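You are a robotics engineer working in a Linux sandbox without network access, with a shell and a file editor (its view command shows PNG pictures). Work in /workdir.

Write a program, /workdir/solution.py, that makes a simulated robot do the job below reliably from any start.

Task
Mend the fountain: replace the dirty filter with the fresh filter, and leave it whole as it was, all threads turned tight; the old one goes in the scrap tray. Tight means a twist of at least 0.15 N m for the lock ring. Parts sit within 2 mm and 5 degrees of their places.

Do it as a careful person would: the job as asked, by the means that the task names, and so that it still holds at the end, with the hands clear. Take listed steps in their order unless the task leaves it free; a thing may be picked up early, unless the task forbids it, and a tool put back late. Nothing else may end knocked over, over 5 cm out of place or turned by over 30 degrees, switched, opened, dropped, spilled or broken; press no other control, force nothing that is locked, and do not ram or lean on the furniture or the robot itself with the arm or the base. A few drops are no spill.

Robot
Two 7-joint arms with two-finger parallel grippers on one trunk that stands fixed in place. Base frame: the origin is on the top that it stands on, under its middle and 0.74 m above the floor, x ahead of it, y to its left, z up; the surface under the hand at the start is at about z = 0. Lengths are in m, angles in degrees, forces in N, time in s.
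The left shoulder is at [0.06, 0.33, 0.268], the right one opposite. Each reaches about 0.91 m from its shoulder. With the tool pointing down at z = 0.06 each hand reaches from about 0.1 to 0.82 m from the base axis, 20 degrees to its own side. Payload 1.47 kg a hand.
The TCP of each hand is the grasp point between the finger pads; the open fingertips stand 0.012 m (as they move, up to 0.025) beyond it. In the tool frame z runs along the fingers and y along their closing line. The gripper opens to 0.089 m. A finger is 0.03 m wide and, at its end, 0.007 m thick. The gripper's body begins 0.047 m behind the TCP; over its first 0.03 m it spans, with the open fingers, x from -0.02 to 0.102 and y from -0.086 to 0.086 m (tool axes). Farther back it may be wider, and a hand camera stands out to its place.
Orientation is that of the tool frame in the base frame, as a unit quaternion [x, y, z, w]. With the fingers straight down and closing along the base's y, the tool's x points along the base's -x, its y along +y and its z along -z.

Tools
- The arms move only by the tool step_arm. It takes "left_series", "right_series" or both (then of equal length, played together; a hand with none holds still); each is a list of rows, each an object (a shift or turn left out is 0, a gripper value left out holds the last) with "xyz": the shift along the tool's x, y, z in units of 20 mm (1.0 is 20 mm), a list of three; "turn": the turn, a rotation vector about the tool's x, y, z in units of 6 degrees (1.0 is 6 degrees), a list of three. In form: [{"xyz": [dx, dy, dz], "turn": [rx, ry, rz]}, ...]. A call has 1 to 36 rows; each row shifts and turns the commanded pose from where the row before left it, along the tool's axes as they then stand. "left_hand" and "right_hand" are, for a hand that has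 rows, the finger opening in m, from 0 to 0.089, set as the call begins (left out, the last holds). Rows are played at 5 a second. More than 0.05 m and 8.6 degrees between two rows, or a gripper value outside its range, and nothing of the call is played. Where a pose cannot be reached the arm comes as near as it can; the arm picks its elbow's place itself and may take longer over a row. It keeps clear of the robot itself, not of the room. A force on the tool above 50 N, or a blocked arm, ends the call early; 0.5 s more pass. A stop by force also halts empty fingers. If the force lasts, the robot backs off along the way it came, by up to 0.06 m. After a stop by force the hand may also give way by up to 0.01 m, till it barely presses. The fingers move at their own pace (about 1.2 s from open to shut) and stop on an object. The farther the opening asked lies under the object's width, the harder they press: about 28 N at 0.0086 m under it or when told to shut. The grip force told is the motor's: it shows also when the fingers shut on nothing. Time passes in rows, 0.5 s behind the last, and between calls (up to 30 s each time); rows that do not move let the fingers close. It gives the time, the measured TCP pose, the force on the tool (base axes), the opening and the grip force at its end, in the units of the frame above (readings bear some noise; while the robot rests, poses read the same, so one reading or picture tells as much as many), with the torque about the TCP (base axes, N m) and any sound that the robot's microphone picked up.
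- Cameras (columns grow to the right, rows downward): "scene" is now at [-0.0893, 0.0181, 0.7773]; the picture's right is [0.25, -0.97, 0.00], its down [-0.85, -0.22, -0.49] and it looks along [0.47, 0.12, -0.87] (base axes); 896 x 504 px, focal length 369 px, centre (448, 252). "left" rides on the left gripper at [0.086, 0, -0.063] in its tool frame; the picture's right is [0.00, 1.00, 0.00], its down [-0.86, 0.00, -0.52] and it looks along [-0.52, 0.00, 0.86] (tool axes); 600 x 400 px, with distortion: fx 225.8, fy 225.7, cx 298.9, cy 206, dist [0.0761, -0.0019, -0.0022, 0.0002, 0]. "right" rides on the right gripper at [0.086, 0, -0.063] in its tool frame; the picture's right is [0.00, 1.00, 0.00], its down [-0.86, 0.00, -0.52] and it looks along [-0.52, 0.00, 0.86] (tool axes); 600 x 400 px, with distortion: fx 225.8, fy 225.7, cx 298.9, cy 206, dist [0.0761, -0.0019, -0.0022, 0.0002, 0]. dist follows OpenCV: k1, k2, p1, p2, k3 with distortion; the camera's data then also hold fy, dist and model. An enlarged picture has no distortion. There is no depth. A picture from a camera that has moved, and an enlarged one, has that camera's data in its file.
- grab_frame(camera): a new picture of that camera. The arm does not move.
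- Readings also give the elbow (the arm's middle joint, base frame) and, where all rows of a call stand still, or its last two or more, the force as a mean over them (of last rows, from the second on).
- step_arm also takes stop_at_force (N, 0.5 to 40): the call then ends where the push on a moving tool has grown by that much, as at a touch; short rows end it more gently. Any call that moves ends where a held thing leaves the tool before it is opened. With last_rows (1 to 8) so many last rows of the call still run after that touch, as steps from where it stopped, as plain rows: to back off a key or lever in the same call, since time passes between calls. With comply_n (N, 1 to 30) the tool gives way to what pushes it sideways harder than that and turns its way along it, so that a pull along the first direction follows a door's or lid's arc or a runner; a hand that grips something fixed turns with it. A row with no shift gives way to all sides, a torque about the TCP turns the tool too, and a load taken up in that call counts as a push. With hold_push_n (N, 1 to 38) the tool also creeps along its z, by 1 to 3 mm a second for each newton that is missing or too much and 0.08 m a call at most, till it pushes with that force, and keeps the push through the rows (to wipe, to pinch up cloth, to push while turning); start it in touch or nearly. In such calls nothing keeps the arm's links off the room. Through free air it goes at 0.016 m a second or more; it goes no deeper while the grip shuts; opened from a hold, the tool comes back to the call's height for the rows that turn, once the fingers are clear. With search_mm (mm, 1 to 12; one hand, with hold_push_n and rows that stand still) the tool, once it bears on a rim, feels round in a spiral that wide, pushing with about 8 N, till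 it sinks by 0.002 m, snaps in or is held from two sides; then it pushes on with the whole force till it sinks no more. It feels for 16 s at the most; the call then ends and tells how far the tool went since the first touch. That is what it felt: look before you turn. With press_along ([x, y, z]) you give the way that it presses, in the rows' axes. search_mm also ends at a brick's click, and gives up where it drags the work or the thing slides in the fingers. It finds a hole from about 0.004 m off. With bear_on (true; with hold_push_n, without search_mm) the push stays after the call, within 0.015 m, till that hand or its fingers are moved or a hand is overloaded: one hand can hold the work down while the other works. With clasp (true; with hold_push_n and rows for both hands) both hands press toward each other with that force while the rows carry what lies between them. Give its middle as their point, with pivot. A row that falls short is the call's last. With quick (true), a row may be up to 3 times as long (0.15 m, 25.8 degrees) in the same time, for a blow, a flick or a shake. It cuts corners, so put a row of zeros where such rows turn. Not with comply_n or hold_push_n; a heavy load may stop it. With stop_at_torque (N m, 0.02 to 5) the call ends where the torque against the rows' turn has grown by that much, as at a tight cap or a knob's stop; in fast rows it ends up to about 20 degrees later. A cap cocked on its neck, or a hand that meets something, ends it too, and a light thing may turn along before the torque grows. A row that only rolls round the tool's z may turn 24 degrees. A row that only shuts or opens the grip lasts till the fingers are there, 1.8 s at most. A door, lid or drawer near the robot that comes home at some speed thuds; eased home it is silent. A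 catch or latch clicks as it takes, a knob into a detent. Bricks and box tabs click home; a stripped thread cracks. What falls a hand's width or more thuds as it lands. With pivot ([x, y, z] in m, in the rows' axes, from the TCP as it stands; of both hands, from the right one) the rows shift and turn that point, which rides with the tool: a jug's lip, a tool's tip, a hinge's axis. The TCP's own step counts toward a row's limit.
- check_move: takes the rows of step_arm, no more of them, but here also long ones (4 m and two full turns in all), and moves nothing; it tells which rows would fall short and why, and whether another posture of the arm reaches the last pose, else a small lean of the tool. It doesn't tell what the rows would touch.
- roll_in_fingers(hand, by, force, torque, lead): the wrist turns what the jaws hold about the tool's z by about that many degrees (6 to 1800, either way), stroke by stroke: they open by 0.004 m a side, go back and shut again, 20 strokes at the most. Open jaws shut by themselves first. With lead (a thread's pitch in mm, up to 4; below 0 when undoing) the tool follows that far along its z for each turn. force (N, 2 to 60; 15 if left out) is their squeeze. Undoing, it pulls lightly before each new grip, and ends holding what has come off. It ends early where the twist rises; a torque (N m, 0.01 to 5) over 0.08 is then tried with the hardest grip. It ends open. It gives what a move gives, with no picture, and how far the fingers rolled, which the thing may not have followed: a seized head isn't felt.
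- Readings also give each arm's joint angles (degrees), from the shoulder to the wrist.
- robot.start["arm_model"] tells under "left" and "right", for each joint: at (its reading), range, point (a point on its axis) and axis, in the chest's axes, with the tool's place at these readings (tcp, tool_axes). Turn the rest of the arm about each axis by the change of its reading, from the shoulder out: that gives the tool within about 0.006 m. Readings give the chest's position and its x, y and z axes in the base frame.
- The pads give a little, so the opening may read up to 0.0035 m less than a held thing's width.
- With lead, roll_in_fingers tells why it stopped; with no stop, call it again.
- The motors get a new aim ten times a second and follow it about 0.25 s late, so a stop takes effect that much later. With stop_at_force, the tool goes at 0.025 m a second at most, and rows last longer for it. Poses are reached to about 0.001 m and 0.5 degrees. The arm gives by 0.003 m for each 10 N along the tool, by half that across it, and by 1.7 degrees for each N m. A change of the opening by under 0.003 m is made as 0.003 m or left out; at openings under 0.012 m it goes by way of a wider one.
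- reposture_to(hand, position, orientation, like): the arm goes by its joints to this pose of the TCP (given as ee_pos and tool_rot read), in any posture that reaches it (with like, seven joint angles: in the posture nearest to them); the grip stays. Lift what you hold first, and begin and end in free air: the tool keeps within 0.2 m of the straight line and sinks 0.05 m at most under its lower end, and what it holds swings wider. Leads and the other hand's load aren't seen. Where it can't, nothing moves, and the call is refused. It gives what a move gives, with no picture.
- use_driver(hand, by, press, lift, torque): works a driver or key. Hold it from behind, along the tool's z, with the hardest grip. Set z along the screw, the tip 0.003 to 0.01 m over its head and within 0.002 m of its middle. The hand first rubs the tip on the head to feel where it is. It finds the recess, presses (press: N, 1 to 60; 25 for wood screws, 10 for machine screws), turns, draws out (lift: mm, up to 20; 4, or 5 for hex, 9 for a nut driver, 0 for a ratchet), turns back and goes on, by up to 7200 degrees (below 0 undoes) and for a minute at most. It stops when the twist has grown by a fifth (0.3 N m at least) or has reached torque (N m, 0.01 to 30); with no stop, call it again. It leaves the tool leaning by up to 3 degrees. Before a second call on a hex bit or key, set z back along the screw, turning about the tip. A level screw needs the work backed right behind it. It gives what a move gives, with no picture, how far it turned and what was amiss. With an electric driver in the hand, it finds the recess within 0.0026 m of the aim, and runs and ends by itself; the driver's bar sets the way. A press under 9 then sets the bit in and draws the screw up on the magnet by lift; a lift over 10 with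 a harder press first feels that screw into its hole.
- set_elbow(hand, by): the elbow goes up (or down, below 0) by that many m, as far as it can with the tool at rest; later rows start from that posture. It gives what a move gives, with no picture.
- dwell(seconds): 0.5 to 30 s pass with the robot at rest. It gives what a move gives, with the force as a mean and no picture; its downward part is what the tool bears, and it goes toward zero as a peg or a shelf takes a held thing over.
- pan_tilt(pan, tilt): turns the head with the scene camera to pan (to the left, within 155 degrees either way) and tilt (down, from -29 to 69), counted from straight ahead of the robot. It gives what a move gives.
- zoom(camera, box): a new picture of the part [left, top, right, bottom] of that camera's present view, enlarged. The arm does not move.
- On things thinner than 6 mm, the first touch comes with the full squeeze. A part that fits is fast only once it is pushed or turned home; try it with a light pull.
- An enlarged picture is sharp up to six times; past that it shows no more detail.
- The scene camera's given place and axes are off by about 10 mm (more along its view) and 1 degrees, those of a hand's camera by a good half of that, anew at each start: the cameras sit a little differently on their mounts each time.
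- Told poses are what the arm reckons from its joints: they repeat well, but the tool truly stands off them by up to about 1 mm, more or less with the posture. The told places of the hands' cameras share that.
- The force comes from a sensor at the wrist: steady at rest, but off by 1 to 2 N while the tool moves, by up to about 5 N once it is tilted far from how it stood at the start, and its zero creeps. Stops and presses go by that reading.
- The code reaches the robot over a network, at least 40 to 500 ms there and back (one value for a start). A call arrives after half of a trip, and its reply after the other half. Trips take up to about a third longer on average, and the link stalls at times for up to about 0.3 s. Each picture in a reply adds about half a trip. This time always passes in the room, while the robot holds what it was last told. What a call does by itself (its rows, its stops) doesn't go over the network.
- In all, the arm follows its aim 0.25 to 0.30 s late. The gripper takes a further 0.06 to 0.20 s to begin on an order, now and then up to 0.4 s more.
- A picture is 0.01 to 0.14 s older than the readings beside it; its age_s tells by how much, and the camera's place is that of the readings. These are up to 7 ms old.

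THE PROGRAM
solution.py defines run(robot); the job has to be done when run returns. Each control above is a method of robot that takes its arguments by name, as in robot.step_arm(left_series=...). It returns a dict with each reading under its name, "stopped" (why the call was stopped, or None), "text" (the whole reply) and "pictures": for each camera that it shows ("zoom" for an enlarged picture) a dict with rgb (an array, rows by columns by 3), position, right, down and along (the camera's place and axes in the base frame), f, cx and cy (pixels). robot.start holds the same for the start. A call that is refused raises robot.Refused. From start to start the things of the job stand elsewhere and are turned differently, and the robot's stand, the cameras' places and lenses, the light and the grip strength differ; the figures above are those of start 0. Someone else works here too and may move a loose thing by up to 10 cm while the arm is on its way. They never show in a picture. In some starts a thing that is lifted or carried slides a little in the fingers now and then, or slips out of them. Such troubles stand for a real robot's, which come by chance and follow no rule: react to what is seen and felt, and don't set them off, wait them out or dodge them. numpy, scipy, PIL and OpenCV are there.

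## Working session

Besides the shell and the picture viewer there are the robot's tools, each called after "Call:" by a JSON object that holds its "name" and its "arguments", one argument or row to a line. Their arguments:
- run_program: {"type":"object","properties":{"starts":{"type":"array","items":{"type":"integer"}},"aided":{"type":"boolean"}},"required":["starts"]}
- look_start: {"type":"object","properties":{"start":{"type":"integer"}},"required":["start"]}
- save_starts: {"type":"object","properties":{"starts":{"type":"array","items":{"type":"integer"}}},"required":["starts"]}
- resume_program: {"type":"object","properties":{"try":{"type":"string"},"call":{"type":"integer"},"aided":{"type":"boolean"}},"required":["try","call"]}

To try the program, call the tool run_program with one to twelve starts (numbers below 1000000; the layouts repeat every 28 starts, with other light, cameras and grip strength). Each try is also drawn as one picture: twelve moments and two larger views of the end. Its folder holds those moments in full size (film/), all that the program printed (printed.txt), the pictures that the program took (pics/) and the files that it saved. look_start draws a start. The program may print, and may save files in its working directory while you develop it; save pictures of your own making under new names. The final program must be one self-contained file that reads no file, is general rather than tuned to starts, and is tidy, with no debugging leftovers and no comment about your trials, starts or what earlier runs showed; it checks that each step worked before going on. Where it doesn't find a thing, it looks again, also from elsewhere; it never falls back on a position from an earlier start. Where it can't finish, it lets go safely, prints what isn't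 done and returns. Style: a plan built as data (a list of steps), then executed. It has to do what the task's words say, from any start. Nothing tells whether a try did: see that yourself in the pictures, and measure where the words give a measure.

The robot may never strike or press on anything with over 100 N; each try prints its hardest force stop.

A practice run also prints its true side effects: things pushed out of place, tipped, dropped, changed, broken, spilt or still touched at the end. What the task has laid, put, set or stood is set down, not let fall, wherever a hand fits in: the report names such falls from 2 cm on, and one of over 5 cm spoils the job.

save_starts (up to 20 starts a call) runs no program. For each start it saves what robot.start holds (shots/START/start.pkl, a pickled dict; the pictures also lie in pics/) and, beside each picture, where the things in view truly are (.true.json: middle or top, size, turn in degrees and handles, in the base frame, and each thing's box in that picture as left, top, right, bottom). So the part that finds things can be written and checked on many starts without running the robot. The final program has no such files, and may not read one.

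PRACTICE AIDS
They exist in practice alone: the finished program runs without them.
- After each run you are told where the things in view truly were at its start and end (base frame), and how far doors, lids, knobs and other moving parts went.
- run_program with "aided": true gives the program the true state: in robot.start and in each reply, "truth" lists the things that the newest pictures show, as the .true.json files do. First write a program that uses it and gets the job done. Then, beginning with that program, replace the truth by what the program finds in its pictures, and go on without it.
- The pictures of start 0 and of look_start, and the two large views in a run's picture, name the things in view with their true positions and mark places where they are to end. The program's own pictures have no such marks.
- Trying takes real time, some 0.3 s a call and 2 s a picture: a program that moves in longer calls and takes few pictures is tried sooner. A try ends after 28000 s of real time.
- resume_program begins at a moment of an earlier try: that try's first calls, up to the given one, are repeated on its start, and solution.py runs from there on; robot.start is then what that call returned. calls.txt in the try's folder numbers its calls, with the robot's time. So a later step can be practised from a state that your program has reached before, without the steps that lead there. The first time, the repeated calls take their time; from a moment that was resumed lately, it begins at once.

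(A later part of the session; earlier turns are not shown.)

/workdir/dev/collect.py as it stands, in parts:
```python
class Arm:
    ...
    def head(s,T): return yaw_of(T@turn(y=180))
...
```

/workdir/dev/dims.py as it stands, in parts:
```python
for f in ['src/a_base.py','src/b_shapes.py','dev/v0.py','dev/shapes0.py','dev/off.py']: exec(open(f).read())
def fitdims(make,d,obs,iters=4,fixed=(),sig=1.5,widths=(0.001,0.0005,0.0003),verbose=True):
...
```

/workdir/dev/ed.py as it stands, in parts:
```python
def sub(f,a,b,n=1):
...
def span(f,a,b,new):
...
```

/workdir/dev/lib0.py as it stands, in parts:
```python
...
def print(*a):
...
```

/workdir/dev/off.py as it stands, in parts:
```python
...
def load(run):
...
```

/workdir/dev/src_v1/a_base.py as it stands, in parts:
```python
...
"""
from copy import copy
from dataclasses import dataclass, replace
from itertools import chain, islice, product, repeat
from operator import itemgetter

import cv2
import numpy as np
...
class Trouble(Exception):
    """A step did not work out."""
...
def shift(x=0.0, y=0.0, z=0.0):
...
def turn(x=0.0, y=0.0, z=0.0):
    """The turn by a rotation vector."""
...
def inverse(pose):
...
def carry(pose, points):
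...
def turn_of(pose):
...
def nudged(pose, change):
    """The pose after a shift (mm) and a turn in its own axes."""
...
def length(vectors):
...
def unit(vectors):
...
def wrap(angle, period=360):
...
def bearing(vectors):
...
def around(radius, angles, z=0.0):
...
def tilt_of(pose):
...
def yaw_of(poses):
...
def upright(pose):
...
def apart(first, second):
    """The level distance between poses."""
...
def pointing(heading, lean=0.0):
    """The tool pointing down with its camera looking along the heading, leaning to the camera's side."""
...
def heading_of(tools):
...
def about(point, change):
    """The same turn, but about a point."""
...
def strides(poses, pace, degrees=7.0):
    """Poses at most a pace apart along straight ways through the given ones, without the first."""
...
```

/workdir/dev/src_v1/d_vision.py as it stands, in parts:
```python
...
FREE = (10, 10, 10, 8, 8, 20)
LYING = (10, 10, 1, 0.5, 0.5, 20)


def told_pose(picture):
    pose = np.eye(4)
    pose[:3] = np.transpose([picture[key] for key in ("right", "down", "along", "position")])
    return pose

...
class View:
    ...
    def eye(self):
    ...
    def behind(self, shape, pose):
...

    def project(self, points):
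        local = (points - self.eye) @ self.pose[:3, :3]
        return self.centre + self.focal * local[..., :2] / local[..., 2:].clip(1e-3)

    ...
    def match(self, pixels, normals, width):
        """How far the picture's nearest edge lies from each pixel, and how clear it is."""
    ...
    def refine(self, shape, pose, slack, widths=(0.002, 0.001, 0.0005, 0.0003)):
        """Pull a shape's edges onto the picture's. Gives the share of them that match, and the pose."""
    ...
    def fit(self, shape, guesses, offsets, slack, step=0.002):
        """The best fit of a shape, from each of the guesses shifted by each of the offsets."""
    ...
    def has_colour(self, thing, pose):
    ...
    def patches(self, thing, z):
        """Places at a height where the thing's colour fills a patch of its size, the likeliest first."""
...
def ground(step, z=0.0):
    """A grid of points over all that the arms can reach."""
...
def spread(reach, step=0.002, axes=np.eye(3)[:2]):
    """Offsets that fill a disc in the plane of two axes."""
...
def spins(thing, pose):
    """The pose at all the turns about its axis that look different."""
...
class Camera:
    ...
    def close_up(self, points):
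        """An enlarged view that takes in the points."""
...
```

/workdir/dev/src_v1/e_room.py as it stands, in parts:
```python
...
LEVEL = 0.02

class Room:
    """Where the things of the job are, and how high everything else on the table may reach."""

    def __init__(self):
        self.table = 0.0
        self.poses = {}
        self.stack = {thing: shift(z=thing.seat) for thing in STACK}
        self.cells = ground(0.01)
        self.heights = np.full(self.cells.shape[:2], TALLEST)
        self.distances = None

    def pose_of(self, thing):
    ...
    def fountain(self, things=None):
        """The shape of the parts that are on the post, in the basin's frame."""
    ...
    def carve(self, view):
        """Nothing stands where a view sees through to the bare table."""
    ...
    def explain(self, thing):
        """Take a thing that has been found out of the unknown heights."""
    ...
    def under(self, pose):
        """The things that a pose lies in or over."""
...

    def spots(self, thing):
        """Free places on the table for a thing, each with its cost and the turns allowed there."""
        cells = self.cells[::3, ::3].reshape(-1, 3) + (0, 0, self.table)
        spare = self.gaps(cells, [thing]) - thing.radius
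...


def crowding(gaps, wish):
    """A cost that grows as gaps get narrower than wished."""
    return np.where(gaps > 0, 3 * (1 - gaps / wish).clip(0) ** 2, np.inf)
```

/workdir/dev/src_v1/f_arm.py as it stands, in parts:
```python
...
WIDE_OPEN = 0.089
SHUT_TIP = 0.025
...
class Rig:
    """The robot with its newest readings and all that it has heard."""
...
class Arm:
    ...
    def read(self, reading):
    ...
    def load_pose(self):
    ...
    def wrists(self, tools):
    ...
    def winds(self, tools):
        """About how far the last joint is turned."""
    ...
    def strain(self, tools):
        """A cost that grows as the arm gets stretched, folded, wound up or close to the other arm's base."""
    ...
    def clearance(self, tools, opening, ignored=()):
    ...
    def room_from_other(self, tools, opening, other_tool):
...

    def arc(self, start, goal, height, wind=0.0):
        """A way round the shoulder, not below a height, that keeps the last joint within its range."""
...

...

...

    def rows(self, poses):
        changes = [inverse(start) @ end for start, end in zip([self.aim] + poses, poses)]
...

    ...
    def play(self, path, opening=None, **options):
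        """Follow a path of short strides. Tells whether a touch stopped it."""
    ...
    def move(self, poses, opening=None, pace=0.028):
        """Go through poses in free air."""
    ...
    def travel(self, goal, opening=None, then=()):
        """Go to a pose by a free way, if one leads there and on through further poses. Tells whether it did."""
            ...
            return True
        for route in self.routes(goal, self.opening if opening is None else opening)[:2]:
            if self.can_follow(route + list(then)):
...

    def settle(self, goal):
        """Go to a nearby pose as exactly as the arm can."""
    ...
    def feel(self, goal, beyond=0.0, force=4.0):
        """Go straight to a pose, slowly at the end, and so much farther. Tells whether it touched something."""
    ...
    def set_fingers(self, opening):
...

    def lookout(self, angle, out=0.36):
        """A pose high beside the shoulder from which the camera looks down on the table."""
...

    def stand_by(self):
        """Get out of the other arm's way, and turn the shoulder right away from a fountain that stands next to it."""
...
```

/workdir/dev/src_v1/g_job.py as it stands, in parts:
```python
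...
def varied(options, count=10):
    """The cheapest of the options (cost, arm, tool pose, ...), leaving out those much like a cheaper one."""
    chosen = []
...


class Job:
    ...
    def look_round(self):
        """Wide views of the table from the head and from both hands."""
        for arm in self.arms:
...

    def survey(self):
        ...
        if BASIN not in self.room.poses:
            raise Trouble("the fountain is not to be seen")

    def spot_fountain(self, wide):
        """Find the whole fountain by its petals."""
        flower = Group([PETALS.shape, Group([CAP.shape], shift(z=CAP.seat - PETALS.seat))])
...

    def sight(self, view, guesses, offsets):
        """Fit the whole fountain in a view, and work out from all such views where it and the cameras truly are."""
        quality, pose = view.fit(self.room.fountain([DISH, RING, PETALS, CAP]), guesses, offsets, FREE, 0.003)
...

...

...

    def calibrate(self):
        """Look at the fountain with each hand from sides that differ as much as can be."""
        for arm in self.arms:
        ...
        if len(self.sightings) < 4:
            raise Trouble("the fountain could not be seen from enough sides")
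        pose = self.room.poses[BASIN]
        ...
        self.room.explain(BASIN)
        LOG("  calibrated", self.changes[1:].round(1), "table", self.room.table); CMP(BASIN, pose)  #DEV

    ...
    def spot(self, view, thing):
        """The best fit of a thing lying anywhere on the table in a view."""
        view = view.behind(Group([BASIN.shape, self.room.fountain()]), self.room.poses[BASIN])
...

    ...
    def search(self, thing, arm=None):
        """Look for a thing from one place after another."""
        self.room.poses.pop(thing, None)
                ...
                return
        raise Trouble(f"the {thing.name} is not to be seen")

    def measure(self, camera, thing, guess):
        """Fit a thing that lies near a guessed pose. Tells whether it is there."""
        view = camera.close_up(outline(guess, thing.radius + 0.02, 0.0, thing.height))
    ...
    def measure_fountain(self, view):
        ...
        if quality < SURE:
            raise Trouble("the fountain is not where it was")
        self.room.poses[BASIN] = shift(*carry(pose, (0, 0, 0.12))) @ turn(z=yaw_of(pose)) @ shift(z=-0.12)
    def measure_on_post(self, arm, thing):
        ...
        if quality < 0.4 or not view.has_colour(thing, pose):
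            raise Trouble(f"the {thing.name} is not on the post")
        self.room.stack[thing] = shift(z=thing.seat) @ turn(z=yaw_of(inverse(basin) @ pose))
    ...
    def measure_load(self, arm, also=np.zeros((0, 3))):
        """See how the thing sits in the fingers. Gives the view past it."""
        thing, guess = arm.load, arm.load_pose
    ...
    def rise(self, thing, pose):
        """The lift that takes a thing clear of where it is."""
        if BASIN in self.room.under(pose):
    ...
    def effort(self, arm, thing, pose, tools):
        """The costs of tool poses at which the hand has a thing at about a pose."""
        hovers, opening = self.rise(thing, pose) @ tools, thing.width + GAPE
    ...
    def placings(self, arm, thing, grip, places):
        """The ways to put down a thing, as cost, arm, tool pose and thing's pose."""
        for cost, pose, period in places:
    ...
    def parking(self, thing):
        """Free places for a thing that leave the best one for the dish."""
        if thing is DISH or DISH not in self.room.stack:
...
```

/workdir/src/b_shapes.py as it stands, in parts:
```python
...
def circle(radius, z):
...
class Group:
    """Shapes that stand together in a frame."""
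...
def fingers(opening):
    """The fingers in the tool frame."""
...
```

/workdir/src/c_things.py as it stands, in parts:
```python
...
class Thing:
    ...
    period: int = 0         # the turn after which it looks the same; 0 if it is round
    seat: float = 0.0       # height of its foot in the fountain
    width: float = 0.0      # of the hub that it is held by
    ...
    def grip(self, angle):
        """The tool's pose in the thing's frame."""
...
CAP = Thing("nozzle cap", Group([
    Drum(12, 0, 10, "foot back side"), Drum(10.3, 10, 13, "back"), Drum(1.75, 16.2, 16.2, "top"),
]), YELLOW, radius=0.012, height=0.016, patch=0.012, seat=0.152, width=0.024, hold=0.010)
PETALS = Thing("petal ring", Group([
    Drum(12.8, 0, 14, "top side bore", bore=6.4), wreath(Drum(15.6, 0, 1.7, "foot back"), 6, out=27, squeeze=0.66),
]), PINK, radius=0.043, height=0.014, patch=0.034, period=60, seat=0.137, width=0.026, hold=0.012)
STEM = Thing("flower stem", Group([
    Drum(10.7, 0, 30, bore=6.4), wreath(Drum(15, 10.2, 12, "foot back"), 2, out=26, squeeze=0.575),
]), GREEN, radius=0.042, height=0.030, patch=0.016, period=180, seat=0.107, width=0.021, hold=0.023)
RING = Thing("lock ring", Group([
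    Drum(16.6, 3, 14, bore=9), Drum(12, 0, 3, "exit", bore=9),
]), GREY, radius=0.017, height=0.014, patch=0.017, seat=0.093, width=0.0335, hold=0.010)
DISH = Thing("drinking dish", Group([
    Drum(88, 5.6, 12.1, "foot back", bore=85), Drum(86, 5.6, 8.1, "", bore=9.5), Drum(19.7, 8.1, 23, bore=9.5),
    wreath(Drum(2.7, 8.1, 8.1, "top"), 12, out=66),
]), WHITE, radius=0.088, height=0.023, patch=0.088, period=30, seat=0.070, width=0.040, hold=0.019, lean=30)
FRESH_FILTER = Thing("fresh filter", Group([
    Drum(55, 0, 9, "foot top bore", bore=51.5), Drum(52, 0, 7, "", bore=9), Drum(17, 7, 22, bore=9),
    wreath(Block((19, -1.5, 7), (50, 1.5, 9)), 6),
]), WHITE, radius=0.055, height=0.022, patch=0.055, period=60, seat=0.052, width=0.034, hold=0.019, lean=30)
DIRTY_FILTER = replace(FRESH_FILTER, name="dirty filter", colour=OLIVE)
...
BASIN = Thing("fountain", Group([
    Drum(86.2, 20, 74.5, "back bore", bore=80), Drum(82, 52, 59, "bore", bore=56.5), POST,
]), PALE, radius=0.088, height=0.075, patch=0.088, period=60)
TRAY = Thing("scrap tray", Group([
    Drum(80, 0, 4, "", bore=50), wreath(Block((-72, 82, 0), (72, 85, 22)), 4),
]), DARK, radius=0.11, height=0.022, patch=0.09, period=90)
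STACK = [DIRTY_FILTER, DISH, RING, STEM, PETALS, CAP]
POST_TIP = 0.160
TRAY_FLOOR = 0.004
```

View /workdir/dev/m.jpg

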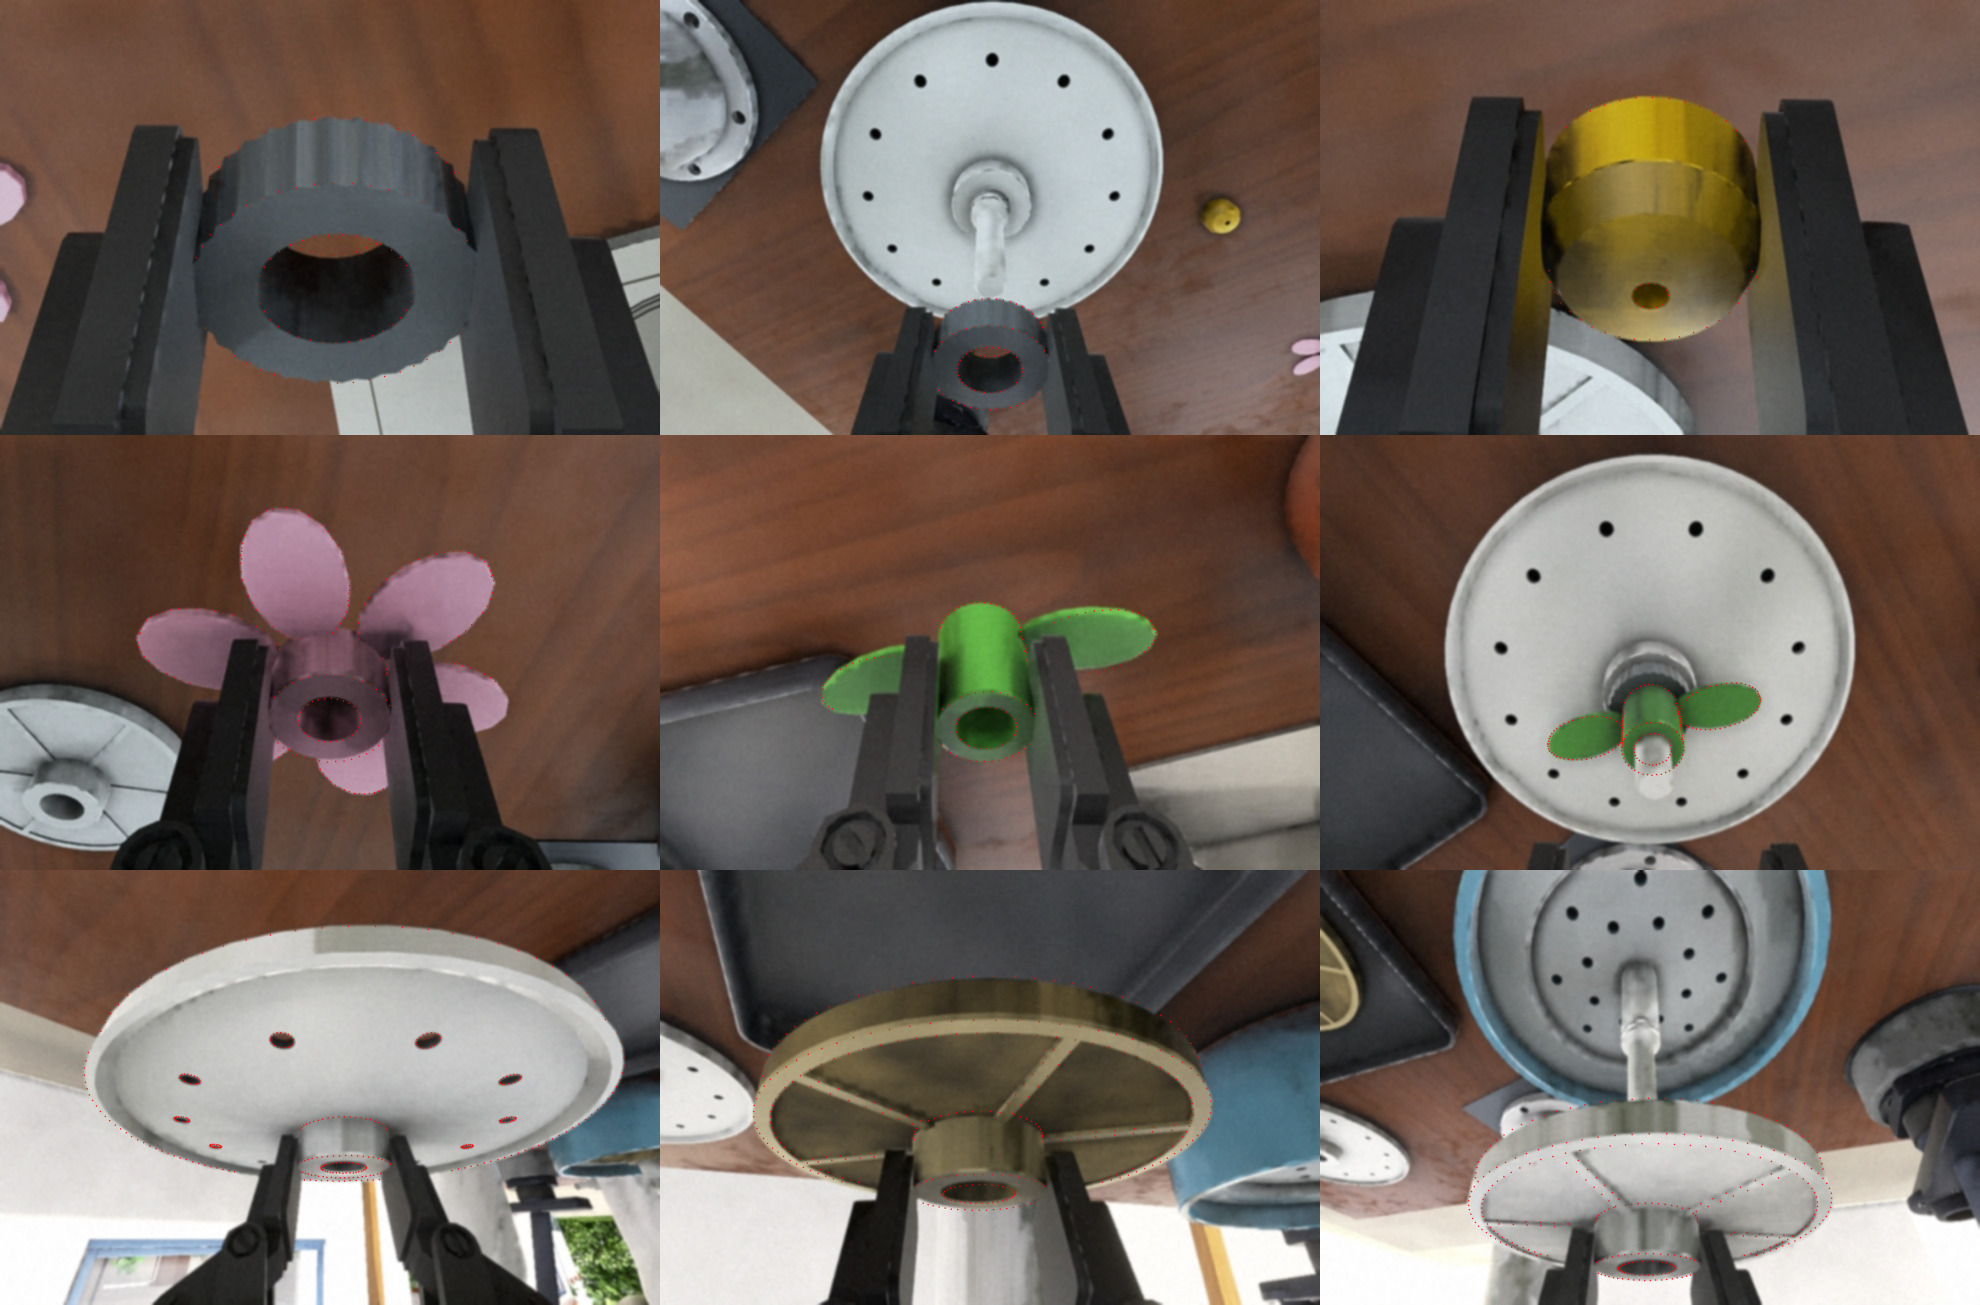

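```bash
cd /workdir && cat > dev/e1.py <<'E'
exec(open('/workdir/dev/ed.py').read())
sub('c_things.py','''POST_TIP = 0.160
TRAY_FLOOR = 0.004
''','''POST_TIP = 0.160
BASIN_FOOT = 0.06
DISH_FLOOR = 0.078
TRAY_FLOOR = 0.004
PITCH = 2                               # of the lock ring's thread, in mm
PROUD = {RING: 0.006, CAP: 0.002}       # how far above their seats these rest until they are fastened
''')
sub('d_vision.py','''LYING = (10, 10, 1, 0.5, 0.5, 20)
''','''LYING = (10, 10, 1, 0.5, 0.5, 20)
STANDING = (10, 10, 1, 0.5, 0.5, 1)
STRUNG = (0.7, 0.7, 3, 2, 2, 20)
CENTRED = (1, 1, 0.01, 0.01, 0.01, 0.01)
HELD = (0.5, 0.5, 0.5, 0.7, 0.7, 2)
SLID = (2, 2, 2, 4, 4, 4)
''')
sub('d_vision.py','''    def project(self, points):''','''    def past_load(self):
        arm = self.camera.arm
        return self.behind(arm.load.shape, arm.load_pose) if arm and arm.load else self

    def project(self, points):''')
sub('e_room.py','''        self.cells = ground(0.01)
''','''        self.turns = {}         # how the part on each seat was turned before it was taken off
        self.cells = ground(0.01)
''')
span('e_room.py','    def spots(self, thing):','\n\ndef crowding','''    def spots(self, thing, kept=()):
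        """Free places on the table for a thing, away from those kept for the dish."""
        poses = np.array([shift(x, y, self.table) for x, y, _ in self.cells[::3, ::3].reshape(-1, 3)])
        gaps = [self.gaps(poses[:, :3, 3], [thing])] + [apart(poses, pose) - DISH.radius for pose in kept]
        costs = 3 * apart(poses, self.poses[BASIN]) + crowding(np.min(gaps, 0) - thing.radius - 0.01, 0.06)
        return [Place(poses[index], 0, costs[index]) for index in np.argsort(costs)[:120]]

    def seat(self, thing):
        pose = self.poses[BASIN] @ shift(z=thing.seat) @ turn(z=self.turns.get(thing.seat, 0.0))
        return [Place(pose, thing.period)]

    def in_tray(self):
        return [Place(self.poses[TRAY] @ shift(z=TRAY_FLOOR))]
''')
sub('e_room.py','''class Room:''','''class Place(NamedTuple):
    """A pose for a thing, which may be turned by multiples of the period, or freely if that is 0."""
    pose: np.ndarray
    period: int = 0
    cost: float = 0.0


class Room:''')
sub('a_base.py','from operator import itemgetter\n','from operator import itemgetter\nfrom typing import NamedTuple\n')
span('f_arm.py','    def arc(self','    def rows(','''    def arc(self, goal, height, out):
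        """A way round the shoulder, above a height and within a distance, that keeps the last joint in its range."""
        def polar(tool, wind):
            place = tool[:3, 3] - self.shoulder
            heading = bearing(self.wrists(tool)) + 180 + wind + wrap(self.winds(tool) - wind)
            lean = turn_of(turn(z=-heading) @ tool @ turn(y=180))
            return np.array([length(place[:2]), bearing(place), tool[2, 3], heading, *lean])

        first, last = polar(self.aim, self.side * self.read("joint angles")[6]), polar(goal, 0.0)
        count = int(max(abs(last[1] - first[1]) / 20, abs(last[3] - first[3]) / 45)) + 2
        return [shift(*self.shoulder[:2]) @ shift(*around(min(radius, out), angle, max(z, height)))
                @ turn(z=heading) @ turn(*lean) @ turn(y=180)
                for radius, angle, z, heading, *lean in np.linspace(first, last, count)] + [goal]

    def routes(self, goal, opening):
        """Free ways to a pose: the best that swings wide, and the best that draws the hand in."""
        for out in (0.9, 0.36):
            routes = []
            for height in (0.0, 0.13, 0.17, 0.21, 0.25, 0.30, 0.35):
                route = self.arc(goal, height, out)
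                tools = np.array([self.aim] + strides([self.aim] + route, 0.015))
                gaps = np.minimum(self.clearance(tools, opening), self.room_from_other(tools, opening, self.other.pose))
                allowance = max(0.0, 0.02 - min(gaps[0], gaps[-1]))
                routes.append((height + crowding(gaps.min() + allowance, 0.03), route))
            cost, route = min(routes, key=first_of)
            if cost < np.inf:
                yield route

''')
sub('f_arm.py','if opening is None else opening)[:2]:','if opening is None else opening):')
sub('f_arm.py','''    def lookout(''','''    def back_off(self, rise):
        """Go straight up, out of any touch."""
        self.play(strides([self.aim, shift(z=rise) @ self.aim], 0.006))
        self.aim = self.pose

    def lookout(''')
E
python3 dev/e1.py; git -C /workdir status >/dev/null 2>&1; rm src/g_job.py
cat > src/g_watch.py <<'E'


# ---------------------------------------------------------------- finding and measuring

# Shares of a shape's edges that have to match.
SURE = 0.55
LIKELY = 0.42
PERHAPS = 0.3


def outline(pose, radius, *heights):
    return carry(pose, np.concatenate([circle(radius, z)[0] for z in heights]))


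class Watch:
    """Keeps the room up to date from what the three cameras see."""

    def __init__(self, rig, room, arms):
        self.room, self.arms, self.head = room, arms, Camera(rig, "scene")
        self.overviews, self.sightings = [], []

    def look_round(self):
        """Wide views of the table from the head and from both hands."""
        for arm in self.arms:
            arm.stand_by()
        yield self.head.wide()
        for arm in self.arms:
            for angle in (50, 0, -50):
                if arm.travel(arm.lookout(angle)):
                    yield arm.camera.wide()
            arm.stand_by()

    def survey(self):
        self.overviews = []
        for view in self.look_round():
            self.overviews.append(view)
            self.room.carve(view)
            if BASIN not in self.room.poses:
                self.spot_fountain(view)
        if BASIN not in self.room.poses:
            raise Trouble("the fountain is not to be seen")

    def spot_fountain(self, wide):
        """Find the whole fountain by its petals."""
        flower = Group([PETALS.shape, Group([CAP.shape], shift(z=CAP.seat - PETALS.seat))])
        for spot in islice(wide.patches(PETALS, PETALS.seat), 2):
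            view = wide.camera.close_up(outline(shift(*spot), 0.11, -0.07, 0.0))
            top = view.fit(flower, spins(PETALS, shift(*spot)), spread(0.024), LYING)[1]
            guesses = [top @ turn(*around(tilt, angle)) @ shift(z=-PETALS.seat)
                       for tilt, count in ((0, 1), (5, 6), (10, 12), (14, 18)) for angle in range(0, 360, 360 // count)]
            if self.sight(view, guesses, spread(0.006)):
                self.room.explain(BASIN)
                return

    def sight(self, view, guesses, offsets):
        """Fit the whole fountain in a view, and work out from all such views where it and the cameras truly are."""
        quality, pose = view.fit(self.room.fountain([DISH, RING, PETALS, CAP]), guesses, offsets, FREE, 0.003)
        LOG("  sight", view.camera.name, round(quality, 2), pose[:3, 3], round(tilt_of(pose), 1))  #DEV
        if quality < SURE:
            return False
        self.sightings.append((view, inverse(view.pose) @ pose))
        cameras = [self.head] + [arm.camera for arm in self.arms]
        marks = np.vstack([around(0.07, np.arange(0, 360, 90), 0.08), around(0.03, np.arange(0, 360, 120), 0.15)])

        def misfit(changes):
            errors = dict(zip(cameras, changes[6:].reshape(3, 6)))
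            rays = [unit(carry(inverse(nudged(view.told, errors[view.camera])) @ nudged(pose, changes[:6]), marks))
                    - unit(carry(seen, marks)) for view, seen in self.sightings]
            return np.concatenate([np.ravel(rays) / 0.002, changes[6:] / np.tile([7, 7, 12, 0.6, 0.6, 0.6], 3)])

        changes = least_squares(misfit, np.zeros(24)).x.reshape(4, 6)
        for camera, change in zip(cameras, changes[1:]):
            camera.error = nudged(np.eye(4), change)
        self.room.poses[BASIN] = nudged(pose, changes[0])
        self.changes = changes  #DEV
        return True

    def calibrate(self):
        """Look at the fountain with each hand from sides that differ as much as can be."""
        for arm in self.arms:
            arm.other.stand_by()
            middle = shift(*carry(self.room.poses[BASIN], (0, 0, 0.11)))
            tools = np.array([middle @ pointing(heading, lean) @ shift(z=-0.14)
                              for heading in range(0, 360, 20) for lean in (-25, 0, 25)])
            costs = arm.strain(tools) + crowding(arm.clearance(tools, WIDE_OPEN), 0.03)
            novelty, count = np.full(len(tools), 2.0), 0
            while count < 4 and costs.min() < np.inf:
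                best = np.argmax(novelty - costs)
                costs[best] = np.inf
                if arm.travel(tools[best], WIDE_OPEN):
                    view = arm.camera.close_up(self.fountain_outline(0.02))
                    self.room.carve(view)
                    offsets = np.vstack([spread(0.03, 0.003) + (0, 0, z) for z in np.linspace(-0.024, 0.024, 7)])
                    count += self.sight(view, [self.room.poses[BASIN]], offsets)
                    changes = (tools - tools[best])[:, :3, :3]
                    novelty = np.minimum(novelty, length(changes[:, :, 1]) + 2 * length(changes[:, 2]))
        if len(self.sightings) < 4:
            raise Trouble("the fountain could not be seen from enough sides")
        self.room.table = outline(self.room.poses[BASIN], BASIN_FOOT, 0.0)[:, 2].min()
        self.room.explain(BASIN)
        LOG("  calibrated", self.changes[1:].round(2), "table", self.room.table); CMP(BASIN, self.room.poses[BASIN])  #DEV

    def fountain_outline(self, margin):
        pose = self.room.poses[BASIN]
        return np.vstack([outline(pose, BASIN.radius + margin, 0.08), outline(pose, 0.02 + margin, 0.17)])

    def past_fountain(self, view):
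        return view.past_load().behind(Group([BASIN.shape, self.room.fountain()]), self.room.poses[BASIN])

    def spot(self, view, thing):
        """The best fit of a thing lying anywhere on the table in a view."""
        view, table = self.past_fountain(view), self.room.table
        fits = [view.fit(thing.shape, spins(thing, shift(*spot[:2], table)), spread(0.02, 0.003), LYING, 0.003)
                for spot in islice(view.patches(thing, table + thing.height / 2), 4)]
        return max([fit for fit in fits if view.has_colour(thing, fit[1])], key=first_of, default=(0.0, None))

    def find(self, thing):
        quality, pose = max((self.spot(view, thing) for view in self.overviews), key=first_of)
        LOG("  find", thing.name, round(quality, 2))  #DEV
        if quality < SURE:
            self.search(thing)
        else:
            self.room.poses[thing] = pose
        self.room.explain(thing)
        CMP(thing, self.room.poses[thing])  #DEV

    def search(self, thing, arm=None):
        """Look for a thing from one place after another."""
        self.room.poses.pop(thing, None)
        for wide in chain([arm.camera.wide()] if arm else [], self.look_round()):
            quality, pose = self.spot(wide, thing)
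            LOG("  search", thing.name, wide.camera.name, round(quality, 2))  #DEV
            if quality > PERHAPS and self.measure(wide.camera, thing, pose):
                return
        raise Trouble(f"the {thing.name} is not to be seen")

    def measure(self, camera, thing, guess):
        """Fit a thing that lies near a guessed pose. Tells whether it is there."""
        view = self.past_fountain(camera.close_up(outline(guess, max(thing.radius + 0.02, 0.06), 0.0, thing.height)))
        quality, pose = view.fit(thing.shape, spins(thing, guess), spread(0.016), LYING)
        LOG("  measure", thing.name, round(quality, 2), view.has_colour(thing, pose)); CMP(thing, pose)  #DEV
        if quality < SURE or not view.has_colour(thing, pose):
            return False
        self.room.poses[thing] = shift(z=guess[2, 3] - pose[2, 3]) @ upright(pose)
        return True

    def measure_fountain(self, view):
        """Fit the fountain as a whole, and then without the discs, which may sit off its axis."""
        basin, whole = self.room.poses[BASIN], self.room.fountain()
        quality, pose = view.fit(whole, [basin], spread(0.016), STANDING)
        LOG("  fountain", round(quality, 2)); CMP(BASIN, pose)  #DEV
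        if quality < LIKELY:
            raise Trouble("the fountain is not where it was")
        pose = view.refine(self.room.fountain([RING, STEM, PETALS, CAP]), pose, CENTRED, widths=(0.0005, 0.0003))[1]
        self.room.poses[BASIN] = shift(*carry(pose, (0, 0, 0.12))) @ turn(z=yaw_of(basin)) @ shift(z=-0.12)
        CMP(BASIN, self.room.poses[BASIN])  #DEV

    def measure_on_post(self, arm, thing):
        """See where the fountain stands, and how its top part sits on it. Gives its height above its seat."""
        view = arm.camera.close_up(self.fountain_outline(0.005))
        self.measure_fountain(view)
        basin = self.room.poses[BASIN]
        view = view.behind(self.room.fountain(set(self.room.stack) - {thing}), basin)
        quality, pose = view.fit(thing.shape, spins(thing, self.room.pose_of(thing)), spread(0.002), STRUNG)
        LOG("  on post", thing.name, round(quality, 2), view.has_colour(thing, pose), ((inverse(basin) @ pose)[:3, 3] * 1000 - (0, 0, thing.seat * 1000)).round(1), round(tilt_of(pose), 1)); CMP(thing, pose)  #DEV
        if quality < LIKELY or not view.has_colour(thing, pose):
            raise Trouble(f"the {thing.name} is not on the post")
        self.room.stack[thing] = shift(z=self.room.stack[thing][2, 3]) @ turn(z=yaw_of(pose) - yaw_of(basin))
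        return pose[2, 3] - basin[2, 3] - thing.seat

    def measure_load(self, arm, also=np.zeros((0, 3))):
        """See how the thing sits in the fingers. Gives the view past it."""
        thing, guess = arm.load, arm.load_pose
        view = arm.camera.close_up(np.vstack([outline(guess, max(thing.radius + 0.02, 0.06), 0.0, thing.height), also]))
        pads = carry(guess, (0, 0, thing.hold))
        guesses = [about(pads, turn(*angle * arm.pose[:3, 1])) @ guess for angle in range(-24, 25, 8)]
        slid = view.fit(thing.shape, guesses, spread(0.012, axes=arm.pose[:3, ::2].T), SLID)
        held = view.refine(thing.shape, guess, HELD, widths=(0.001, 0.0005, 0.0003))
        quality, pose = held if held[0] > slid[0] - 0.08 else slid
        LOG("  load", arm.name, thing.name, round(slid[0], 2), round(held[0], 2), ((inverse(arm.pose) @ (pose - guess))[:3, 3] * 1000).round(1), turn_of(inverse(arm.pose) @ pose @ inverse(guess) @ arm.pose).round(1)); CMP(thing, pose)  #DEV
        if quality > LIKELY:
            arm.grip = inverse(pose) @ arm.pose
        return view.past_load()
E
cat > src/h_choice.py <<'E'


# ---------------------------------------------------------------- choosing how to hold and where to put

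GAPE = 0.022            # how much wider than a thing the fingers open
TURNS = np.array([turn(z=angle) for angle in range(0, 360, 15)])


def varied(options, count=10):
    """The cheapest of the options (cost, arm, tool pose, ...), leaving out those much like a cheaper one."""
    chosen = []
    for cost, arm, tool, *rest in sorted(options, key=first_of):
        if cost == np.inf or len(chosen) == count:
            break
        if not any(arm is other and apart(tool, like) < 0.05 and length((tool - like)[:3, 1]) < 0.4
                   for other, like, *_ in chosen):
            chosen.append((arm, tool, *rest))
    return chosen


def rise(room, thing, pose):
    """The lift that takes a thing clear of where it is."""
    if BASIN in room.under(pose):
        return shift(z=room.table + POST_TIP + 0.025 - pose[2, 3])
    return shift(z=0.045 + 0.7 * thing.radius)


def effort(arm, thing, pose, tools):
    """The costs of tool poses at which the hand has a thing at about a pose."""
    hovers, opening = rise(arm.room, thing, pose) @ tools, thing.width + GAPE
    ignored = [thing] + arm.room.under(pose)
    gaps = np.minimum(arm.clearance(tools, opening, ignored), arm.clearance(hovers, opening, ignored))
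    return np.maximum(arm.strain(tools), arm.strain(hovers)) + crowding(gaps, 0.04)


def placings(arm, thing, grip, places):
    """The ways to put down a thing, as cost, arm, tool pose and thing's pose."""
    for place in places:
        poses = place.pose @ TURNS[::max(1, place.period // 15)]
        yield from zip(place.cost + effort(arm, thing, place.pose, poses @ grip), repeat(arm), poses @ grip, poses)


def holds(arms, thing, pose, places):
    """The arms and tool poses with which a thing can be taken to one of the places, the easiest first."""
    grips, kinds, options = TURNS @ thing.grip(0), max(1, places[0].period // 15), []
    for arm in arms:
        ends = [min(map(first_of, placings(arm, thing, grip, places))) for grip in grips[:kinds]]
        costs = effort(arm, thing, pose, pose @ grips) + np.resize(ends, len(grips))
        options += zip(costs + 2 * apart(arm.aim, pose), repeat(arm), pose @ grips)
    LOG("  holds", thing.name, [(arm.name[0], round(float(cost), 1), round(heading_of(grip))) for cost, arm, grip in sorted(options, key=first_of)[:1]], sum(o[0] < np.inf for o in options))  #DEV
    return varied(options)


def parking(room, arms, thing):
    """Free places for a thing that leave the best one for the dish."""
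    if thing is DISH or DISH not in room.stack:
        return room.spots(thing)
    options = chain.from_iterable(placings(arm, DISH, DISH.grip(0), room.spots(DISH)) for arm in arms)
    return room.spots(thing, kept=[min(options, key=first_of)[-1]])


def steadyings(helper, beside):
    """Tool poses with shut fingertips on the dish, clear of the other hand at a tool pose, the easiest first."""
    basin = helper.room.poses[BASIN]
    tools = np.array([basin @ turn(z=angle) @ shift(-0.057, 0, DISH_FLOOR) @ turn(y=-lean) @ pointing(roll)
                      @ shift(z=-SHUT_TIP) for angle in range(0, 360, 15) for lean in (35, 45)
                      for roll in (0, 90, -90, 180) if (lean, roll) != (45, 0)])
    gaps = np.minimum(helper.clearance(tools, 0.0, [BASIN, DISH]) + 0.02, helper.room_from_other(tools, 0.0, beside))
    opposite = length(unit(tools[:, :2, 3] - basin[:2, 3]) + unit(helper.other.shoulder[:2] - basin[:2, 3]))
    costs = helper.strain(tools) + crowding(gaps, 0.05) + 0.5 * opposite
    return [tools[index] for index in np.argsort(costs)[:20] if costs[index] < np.inf]
E
cat > src/i_job.py <<'E'


# ---------------------------------------------------------------- the job

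TWIST = 0.25            # N m; the lock ring is tight from 0.15 on
PUSHES = (20, 28, 36)   # N; tried one after the other on the nozzle cap


class Job:
    def __init__(self, robot):
        self.rig, self.room = Rig(robot), Room()
        left, right = self.arms = Arm(self.rig, self.room, "left", 1), Arm(self.rig, self.room, "right", -1)
        left.other, right.other = right, left
        self.watch = Watch(self.rig, self.room, self.arms)

    # Taking

    def reach_for(self, thing, places):
        """Bring an open hand over a thing and look at it. Gives the arm and the tool pose that holds the thing."""
        for _ in range(4):
            if self.room.pose_of(thing) is None:
                self.watch.search(thing)
            guess = self.room.pose_of(thing)
            for arm, tool in holds(self.arms, thing, guess, places):
                arm.other.stand_by()
                if arm.travel(rise(self.room, thing, guess) @ tool, thing.width + GAPE, then=[tool]):
                    break
            else:
                raise Trouble(f"no hand can get at the {thing.name}")
            if thing in self.room.stack:
                self.watch.measure_on_post(arm, thing)
                self.room.turns.setdefault(thing.seat, yaw_of(self.room.stack[thing]))
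            elif not self.watch.measure(arm.camera, thing, guess):
                self.watch.search(thing, arm)
                continue
            pose = self.room.pose_of(thing)
            return arm, pose @ thing.grip(heading_of(tool) - yaw_of(pose))
        raise Trouble(f"the {thing.name} does not stay where it is seen")

    def seize(self, arm, thing, tool):
        arm.settle(shift(z=arm.aim[2, 3] - tool[2, 3]) @ tool)
        if arm.feel(tool, force=5.0) and arm.pose[2, 3] > tool[2, 3] + 0.003:
            raise Trouble(f"something is in the way of the {thing.name}")
        if apart(arm.pose, tool) > 0.001:
            arm.settle(tool)
        arm.set_fingers(0.0)
        LOG("  seized", arm.opening, ((arm.pose - tool)[:3, 3] * 1000).round(1), arm.read("contact_force"))  #DEV
        if abs(arm.opening - thing.width) > 0.004:
            raise Trouble(f"the fingers missed the {thing.name}")
        arm.load, arm.grip = thing, inverse(self.room.pose_of(thing)) @ arm.pose

    def pick_up(self, thing, places):
        """Take a thing from the post or the table, with a hand that can bring it to one of the places."""
        for arm in self.arms:
            if arm.load is thing:
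                return arm
        arm, tool = self.reach_for(thing, places)
        top = (rise(self.room, thing, self.room.pose_of(thing)) @ tool)[2, 3]
        if thing is CAP and CAP in self.room.stack:
            self.pull_cap(arm, tool)
        else:
            self.seize(arm, thing, tool)
        if thing is RING and RING in self.room.stack:
            self.unscrew(arm)
        if arm.feel(shift(z=top - arm.aim[2, 3]) @ arm.aim, force=11.0):
            raise Trouble(f"the {thing.name} does not come free")
        self.room.stack.pop(thing, None)
        self.room.poses.pop(thing, None)
        arm.other.stand_by()
        return arm

    def hold_down(self, helper, beside):
        """Press the fountain down by its dish. Gives the pose from which the hand came."""
        for tool in steadyings(helper, beside):
            if helper.travel(shift(z=0.02) @ tool @ shift(z=-0.05), 0.0, then=[tool]):
                break
        else:
            raise Trouble("the other hand cannot get at the dish to hold it down")
        LOG("  helper", round(heading_of(tool)), tool[:3, 2], helper.read("joint angles"))  #DEV
        clear = helper.aim
        if helper.feel(shift(z=0.012) @ tool) or not helper.feel(tool, beyond=0.008):
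            raise Trouble("the dish is not felt where it is seen")
        helper.play([helper.aim] * 8, hold_push_n=24, bear_on=True, press_along=(-tool[2, :3]).tolist())
        LOG("  holding", helper.read("contact_force"))  #DEV
        return clear

    def pull_cap(self, arm, tool):
        clear = self.hold_down(arm.other, tool)
        self.watch.measure_on_post(arm, CAP)
        self.seize(arm, CAP, shift(*(self.room.pose_of(CAP) - tool)[:2, 3]) @ tool)
        if arm.play(strides([arm.aim, shift(z=0.033) @ arm.aim], 0.0015)) or arm.read("contact_force")[2] < -6:
            raise Trouble("the nozzle cap does not come off")
        del self.room.stack[CAP]
        arm.other.back_off(0.02)
        arm.other.move([clear])

    def unscrew(self, arm):
        for _ in range(5):
            if "come off" in str(arm.call("roll_in_fingers", hand=arm.name, by=-720, lead=-PITCH)["stopped"]):
                arm.set_fingers(0.0)
                return
        raise Trouble("the lock ring does not come off")

    # Putting

    def bring(self, arm, places):
        """Carry the load to above the easiest of the places. Gives the pose that it is to have there."""
        arm.other.stand_by()
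        for _, tool, pose in varied(placings(arm, arm.load, arm.grip, places)):
            if arm.travel(rise(self.room, arm.load, pose) @ tool, then=[tool]):
                return pose
        raise Trouble(f"no way is free for the {arm.load.name}")

    def let_go(self, arm):
        thing, pose, arm.load = arm.load, arm.load_pose, None
        arm.set_fingers(thing.width + GAPE)
        arm.move([rise(self.room, thing, pose) @ arm.aim], pace=0.012)

    def set_down(self, arm, pose):
        thing = arm.load
        self.watch.measure_load(arm)
        arm.move([shift(z=0.035) @ pose @ arm.grip], pace=0.012)
        touched = arm.feel(pose @ arm.grip, beyond=0.008, force=3.0)
        LOG("  set down", touched, ((arm.load_pose - pose)[:3, 3] * 1000).round(1), pose[:3, 3])  #DEV
        if not touched or arm.load_pose[2, 3] > pose[2, 3] + 0.005:
            raise Trouble(f"the {thing.name} does not come to rest where it should")
        self.let_go(arm)
        if not self.watch.measure(arm.camera, thing, pose):
            raise Trouble(f"the {thing.name} is not seen where it was put")

    def lower(self, arm, rest):
        """Slide the load down the post to a height, feeling for the way where it catches."""
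        for _ in range(5):
            arm.feel(shift(z=min(rest - arm.load_pose[2, 3], -0.001)) @ arm.aim, beyond=0.005)
            LOG("  lowered", round((arm.load_pose[2, 3] - rest) * 1000, 1), arm.read("contact_force"))  #DEV
            if arm.load_pose[2, 3] > rest + 0.0025:
                self.watch.measure_load(arm)
            if arm.load_pose[2, 3] < rest + 0.0025:
                return
            arm.play([arm.aim] * 5, hold_push_n=6, search_mm=4, press_along=(-arm.aim[2, :3]).tolist())
        raise Trouble(f"the {arm.load.name} does not go down the post")

    # The steps of the plan

    def survey(self):
        self.watch.survey()

    def calibrate(self):
        self.watch.calibrate()

    def find(self, thing):
        self.watch.find(thing)

    def take_off(self, thing):
        if thing not in self.room.stack and all(arm.load is not thing for arm in self.arms):
            return self.watch.search(thing)
        places = parking(self.room, self.arms, thing)
        arm = self.pick_up(thing, places)
        self.set_down(arm, self.bring(arm, places))

    def scrap(self, thing):
        arm = self.pick_up(thing, self.room.in_tray())
        self.bring(arm, self.room.in_tray())
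        if not self.watch.measure(arm.camera, TRAY, self.room.poses[TRAY]):
            self.watch.search(TRAY, arm)
        self.set_down(arm, self.bring(arm, self.room.in_tray()))

    def put_on(self, thing):
        """String a thing on the post, turned as it was at first."""
        arm = self.pick_up(thing, self.room.seat(thing))
        seat = inverse(self.room.poses[BASIN]) @ self.bring(arm, self.room.seat(thing)) @ shift(z=PROUD.get(thing, 0))
        view = self.watch.measure_load(arm, self.watch.fountain_outline(0.0))
        if thing is not DISH:
            self.watch.measure_fountain(view)
        pose = self.room.poses[BASIN] @ seat
        arm.settle(shift(z=POST_TIP + 0.008 - seat[2, 3]) @ pose @ arm.grip)
        self.lower(arm, pose[2, 3])
        self.let_go(arm)
        self.room.stack[thing] = seat
        if self.watch.measure_on_post(arm, thing) > PROUD.get(thing, 0) + 0.002:
            raise Trouble(f"the {thing.name} stands proud of its seat")
        if thing.period and abs(wrap(yaw_of(self.room.stack[thing]) - yaw_of(seat), thing.period)) > 4:
            raise Trouble(f"the {thing.name} is not turned as it was")

    def tighten(self, thing):
        arm, tool = self.reach_for(thing, self.room.seat(thing))
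        self.seize(arm, thing, tool)
        for _ in range(6):
            stopped = arm.call("roll_in_fingers", hand=arm.name, by=720, lead=PITCH, torque=TWIST)["stopped"]
            LOG("  rolled", stopped, self.rig.readings.get("fingers rolled"), ((arm.pose - tool)[:3, 3] * 1000).round(1))  #DEV
            if stopped:
                break
        self.let_go(arm)
        self.room.stack[thing] = shift(z=thing.seat)
        if self.watch.measure_on_post(arm, thing) > 0.0015 or "torque asked for" not in str(stopped):
            raise Trouble(f"the {thing.name} is not tight on its seat")

    def press_home(self, thing):
        arm, tool = self.reach_for(thing, self.room.seat(thing))
        top = shift(z=self.room.pose_of(thing)[2, 3] + thing.height + SHUT_TIP - tool[2, 3]) @ tool
        arm.set_fingers(0.0)
        arm.settle(shift(z=0.01) @ top)
        for force in PUSHES:
            arm.feel(shift(z=min(top[2, 3] - arm.aim[2, 3], -0.001)) @ arm.aim, beyond=0.025, force=force)
            LOG("  pressed", force, self.rig.heard, ((arm.pose - top)[:3, 3] * 1000).round(1), arm.read("contact_force"), self.rig.readings["stopped"])  #DEV
            if self.rig.heard.rfind("snap") > self.rig.heard.rfind("pop"):
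                break
        else:
            raise Trouble(f"the {thing.name} does not snap home")
        arm.back_off(0.03)
        arm.set_fingers(thing.width + GAPE)
        self.room.stack[thing] = shift(z=thing.seat)
        if self.watch.measure_on_post(arm, thing) > 0.002:
            raise Trouble(f"the {thing.name} stands proud of its seat")

    def withdraw(self):
        for arm in self.arms:
            arm.stand_by()

    # Getting out of trouble

    def recover(self):
        """Take the hands up and away from the work. Only a thing that has come free stays in the fingers."""
        for arm in self.arms:
            arm.camera.wide()  #DEV
            if arm.load and self.room.pose_of(arm.load) is not None:
                arm.load = None
            height = self.room.table + (0.25 if BASIN in self.room.under(arm.pose) else 0.12) - arm.pose[2, 3]
            if height > 0:
                if not arm.load and arm.opening > 0.003:
                    arm.set_fingers(min(arm.opening + 0.012, WIDE_OPEN))
                arm.back_off(height)

    def attempt(self, step):
        """Do a step, and try it again where it goes wrong. Tells whether it is done."""
        for _ in range(ATTEMPTS):
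            try:
                step.action(self, *step.things)
                return True
            except Trouble as trouble:
                print(f"{step.title}: {trouble}")
                LOG("TROUBLE", f"[{PROXY.n}]", trouble, self.rig.heard)  #DEV
                with suppress(Trouble):
                    self.recover()
        return False

    def give_up(self):
        """Set down what the hands hold, and take them clear."""
        for arm in self.arms:
            with suppress(Trouble):
                if arm.load:
                    self.set_down(arm, self.bring(arm, self.room.spots(arm.load)))
        with suppress(Trouble):
            self.withdraw()


# ---------------------------------------------------------------- the plan

class Step(NamedTuple):
    title: str
    action: Callable
    things: list = []


ATTEMPTS = 3
PLAN = [
    Step("survey the table", Job.survey),
    Step("calibrate the cameras", Job.calibrate),
    Step("find the scrap tray", Job.find, [TRAY]),
    Step("find the fresh filter", Job.find, [FRESH_FILTER]),
    Step("pull off the nozzle cap", Job.take_off, [CAP]),
    Step("take off the petal ring", Job.take_off, [PETALS]),
    Step("take off the flower stem", Job.take_off, [STEM]),
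    Step("unscrew the lock ring", Job.take_off, [RING]),
    Step("take off the drinking dish", Job.take_off, [DISH]),
    Step("put the dirty filter in the scrap tray", Job.scrap, [DIRTY_FILTER]),
    Step("put in the fresh filter", Job.put_on, [FRESH_FILTER]),
    Step("put back the drinking dish", Job.put_on, [DISH]),
    Step("put back the lock ring", Job.put_on, [RING]),
    Step("tighten the lock ring", Job.tighten, [RING]),
    Step("put back the flower stem", Job.put_on, [STEM]),
    Step("put back the petal ring", Job.put_on, [PETALS]),
    Step("put back the nozzle cap", Job.put_on, [CAP]),
    Step("press the nozzle cap home", Job.press_home, [CAP]),
    Step("take the hands clear", Job.withdraw),
]


def run(robot):
    job = Job(robot)
    for index, step in enumerate(PLAN):
        STEP(job, index)  #DEV
        if not job.attempt(step):
            job.give_up()
            print("Not done:", "; ".join(step.title for step in PLAN[index:]))
            return
    print("The fountain is whole again with the fresh filter, and the dirty one lies in the scrap tray.")
E
python3 - <<'E'
exec(open('/workdir/dev/ed.py').read())
sub('a_base.py','from copy import copy\n','from contextlib import suppress\nfrom copy import copy\n')
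sub('a_base.py','import NamedTuple','import Callable, NamedTuple')
E
cat > dev/proxy.py <<'E'


# ======== development wrapper (not part of the final program) ========
import pickle as _pk, traceback as _tb, time as _time
_log = open('log.txt', 'w')
def LOG(*a):
    _log.write(' '.join(str(np.round(x, 4).tolist()) if isinstance(x, (np.ndarray, float)) else str(x) for x in a) + '\n'); _log.flush()
class _Proxy:
    def __init__(s, robot):
        s._r = robot; s.Refused = robot.Refused; s.start = robot.start; s.rec = []; s.state = {}; s.n = 0; s.truth = {}; s.real = {}; s.snaps = {}
        s._note('start', {}, robot.start)
    def _note(s, name, kw, r):
        if 'time' in r: s.state = {k: v for k, v in r.items() if k.startswith(('left_', 'right_', 'time'))}
        for t in r.get('truth') or []: s.truth[t['name']] = dict(t, n=s.n)
        pics = {c: {k: v for k, v in p.items() if k != 'rgb'} for c, p in r['pictures'].items()}
        extra = {k: v for k, v in r.items() if not (k.startswith(('left_', 'right_', 'chest', 'head', 'stopped ')) or k in ('text', 'time', 'truth', 'pictures', 'arm_model') or 'joints allow' in k) and v}
        s.rec.append(dict(n=s.n, name=name, kw={k: (len(v) if 'series' in k else v) for k, v in kw.items()}, state=s.state, truth=r.get('truth'), pics=pics, extra=extra, text=r.get('text')))
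        if r.get('heard'): LOG('  HEARD', r['heard'], f'[{s.n}]')
        if r.get('stopped') and name == 'step_arm' and 'stop_at_force' not in kw: LOG('  STOPPED', f'[{s.n}]', r['stopped'])
    def __getattr__(s, name):
        def call(**kw):
            t0 = _time.time(); s.n += 1
            try: r = getattr(s._r, name)(**kw)
            except s.Refused as e:
                LOG('REFUSED', name, e); raise
            k = s.real.setdefault(name, [0, 0]); k[0] += 1; k[1] = round(k[1] + _time.time() - t0, 1)
            s._note(name, kw, r); return r
        return call
_run = run
def run(robot):
    global PROXY
    PROXY = _Proxy(robot); t0 = _time.time()
    try: _run(PROXY)
    except Exception: LOG(_tb.format_exc()); raise
    finally:
        LOG('real', round(_time.time() - t0), 'cpu', round(_time.process_time()), PROXY.real)
        _pk.dump(PROXY.rec, open('rec.pkl', 'wb')); _pk.dump(PROXY.snaps, open('snaps.pkl', 'wb'))
def SNAP(job):
    r = job.room; cams = [job.watch.head] + [a.camera for a in job.arms]
    return dict(table=r.table, poses={t.name: p for t, p in r.poses.items()}, stack={t.name: p for t, p in r.stack.items()}, turns=dict(r.turns),
                heights=(r.heights / LEVEL).round().astype(np.uint8), cams=[(c.lens, c.size, c.mount, c.error) for c in cams], heard=job.rig.heard)
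def STEP(job, index):
    LOG(f"[{PROXY.n}] t={job.rig.readings['time']}", index, PLAN[index].title)
    PROXY.snaps[index] = (PROXY.n, SNAP(job))
def CMP(thing, pose):
    t = PROXY.truth.get({'fountain': 'fountain basin'}.get(thing.name, thing.name))
    if t is None or pose is None: return LOG('      vs truth', f'[{PROXY.n}]')
    c = carry(pose, (0, 0, 0.08 if thing is BASIN else thing.height / 2))
    LOG('      vs truth', '' if t['n'] == PROXY.n else '(old)', ((c - t['centre']) * 1000).round(1), round(float(wrap(yaw_of(pose) - t['yaw'], thing.period))) if thing.period else '', 'tilt', t['tilt'], f'[{PROXY.n}]')
E
./build.sh dev
```

```text
1402 solution.py
```

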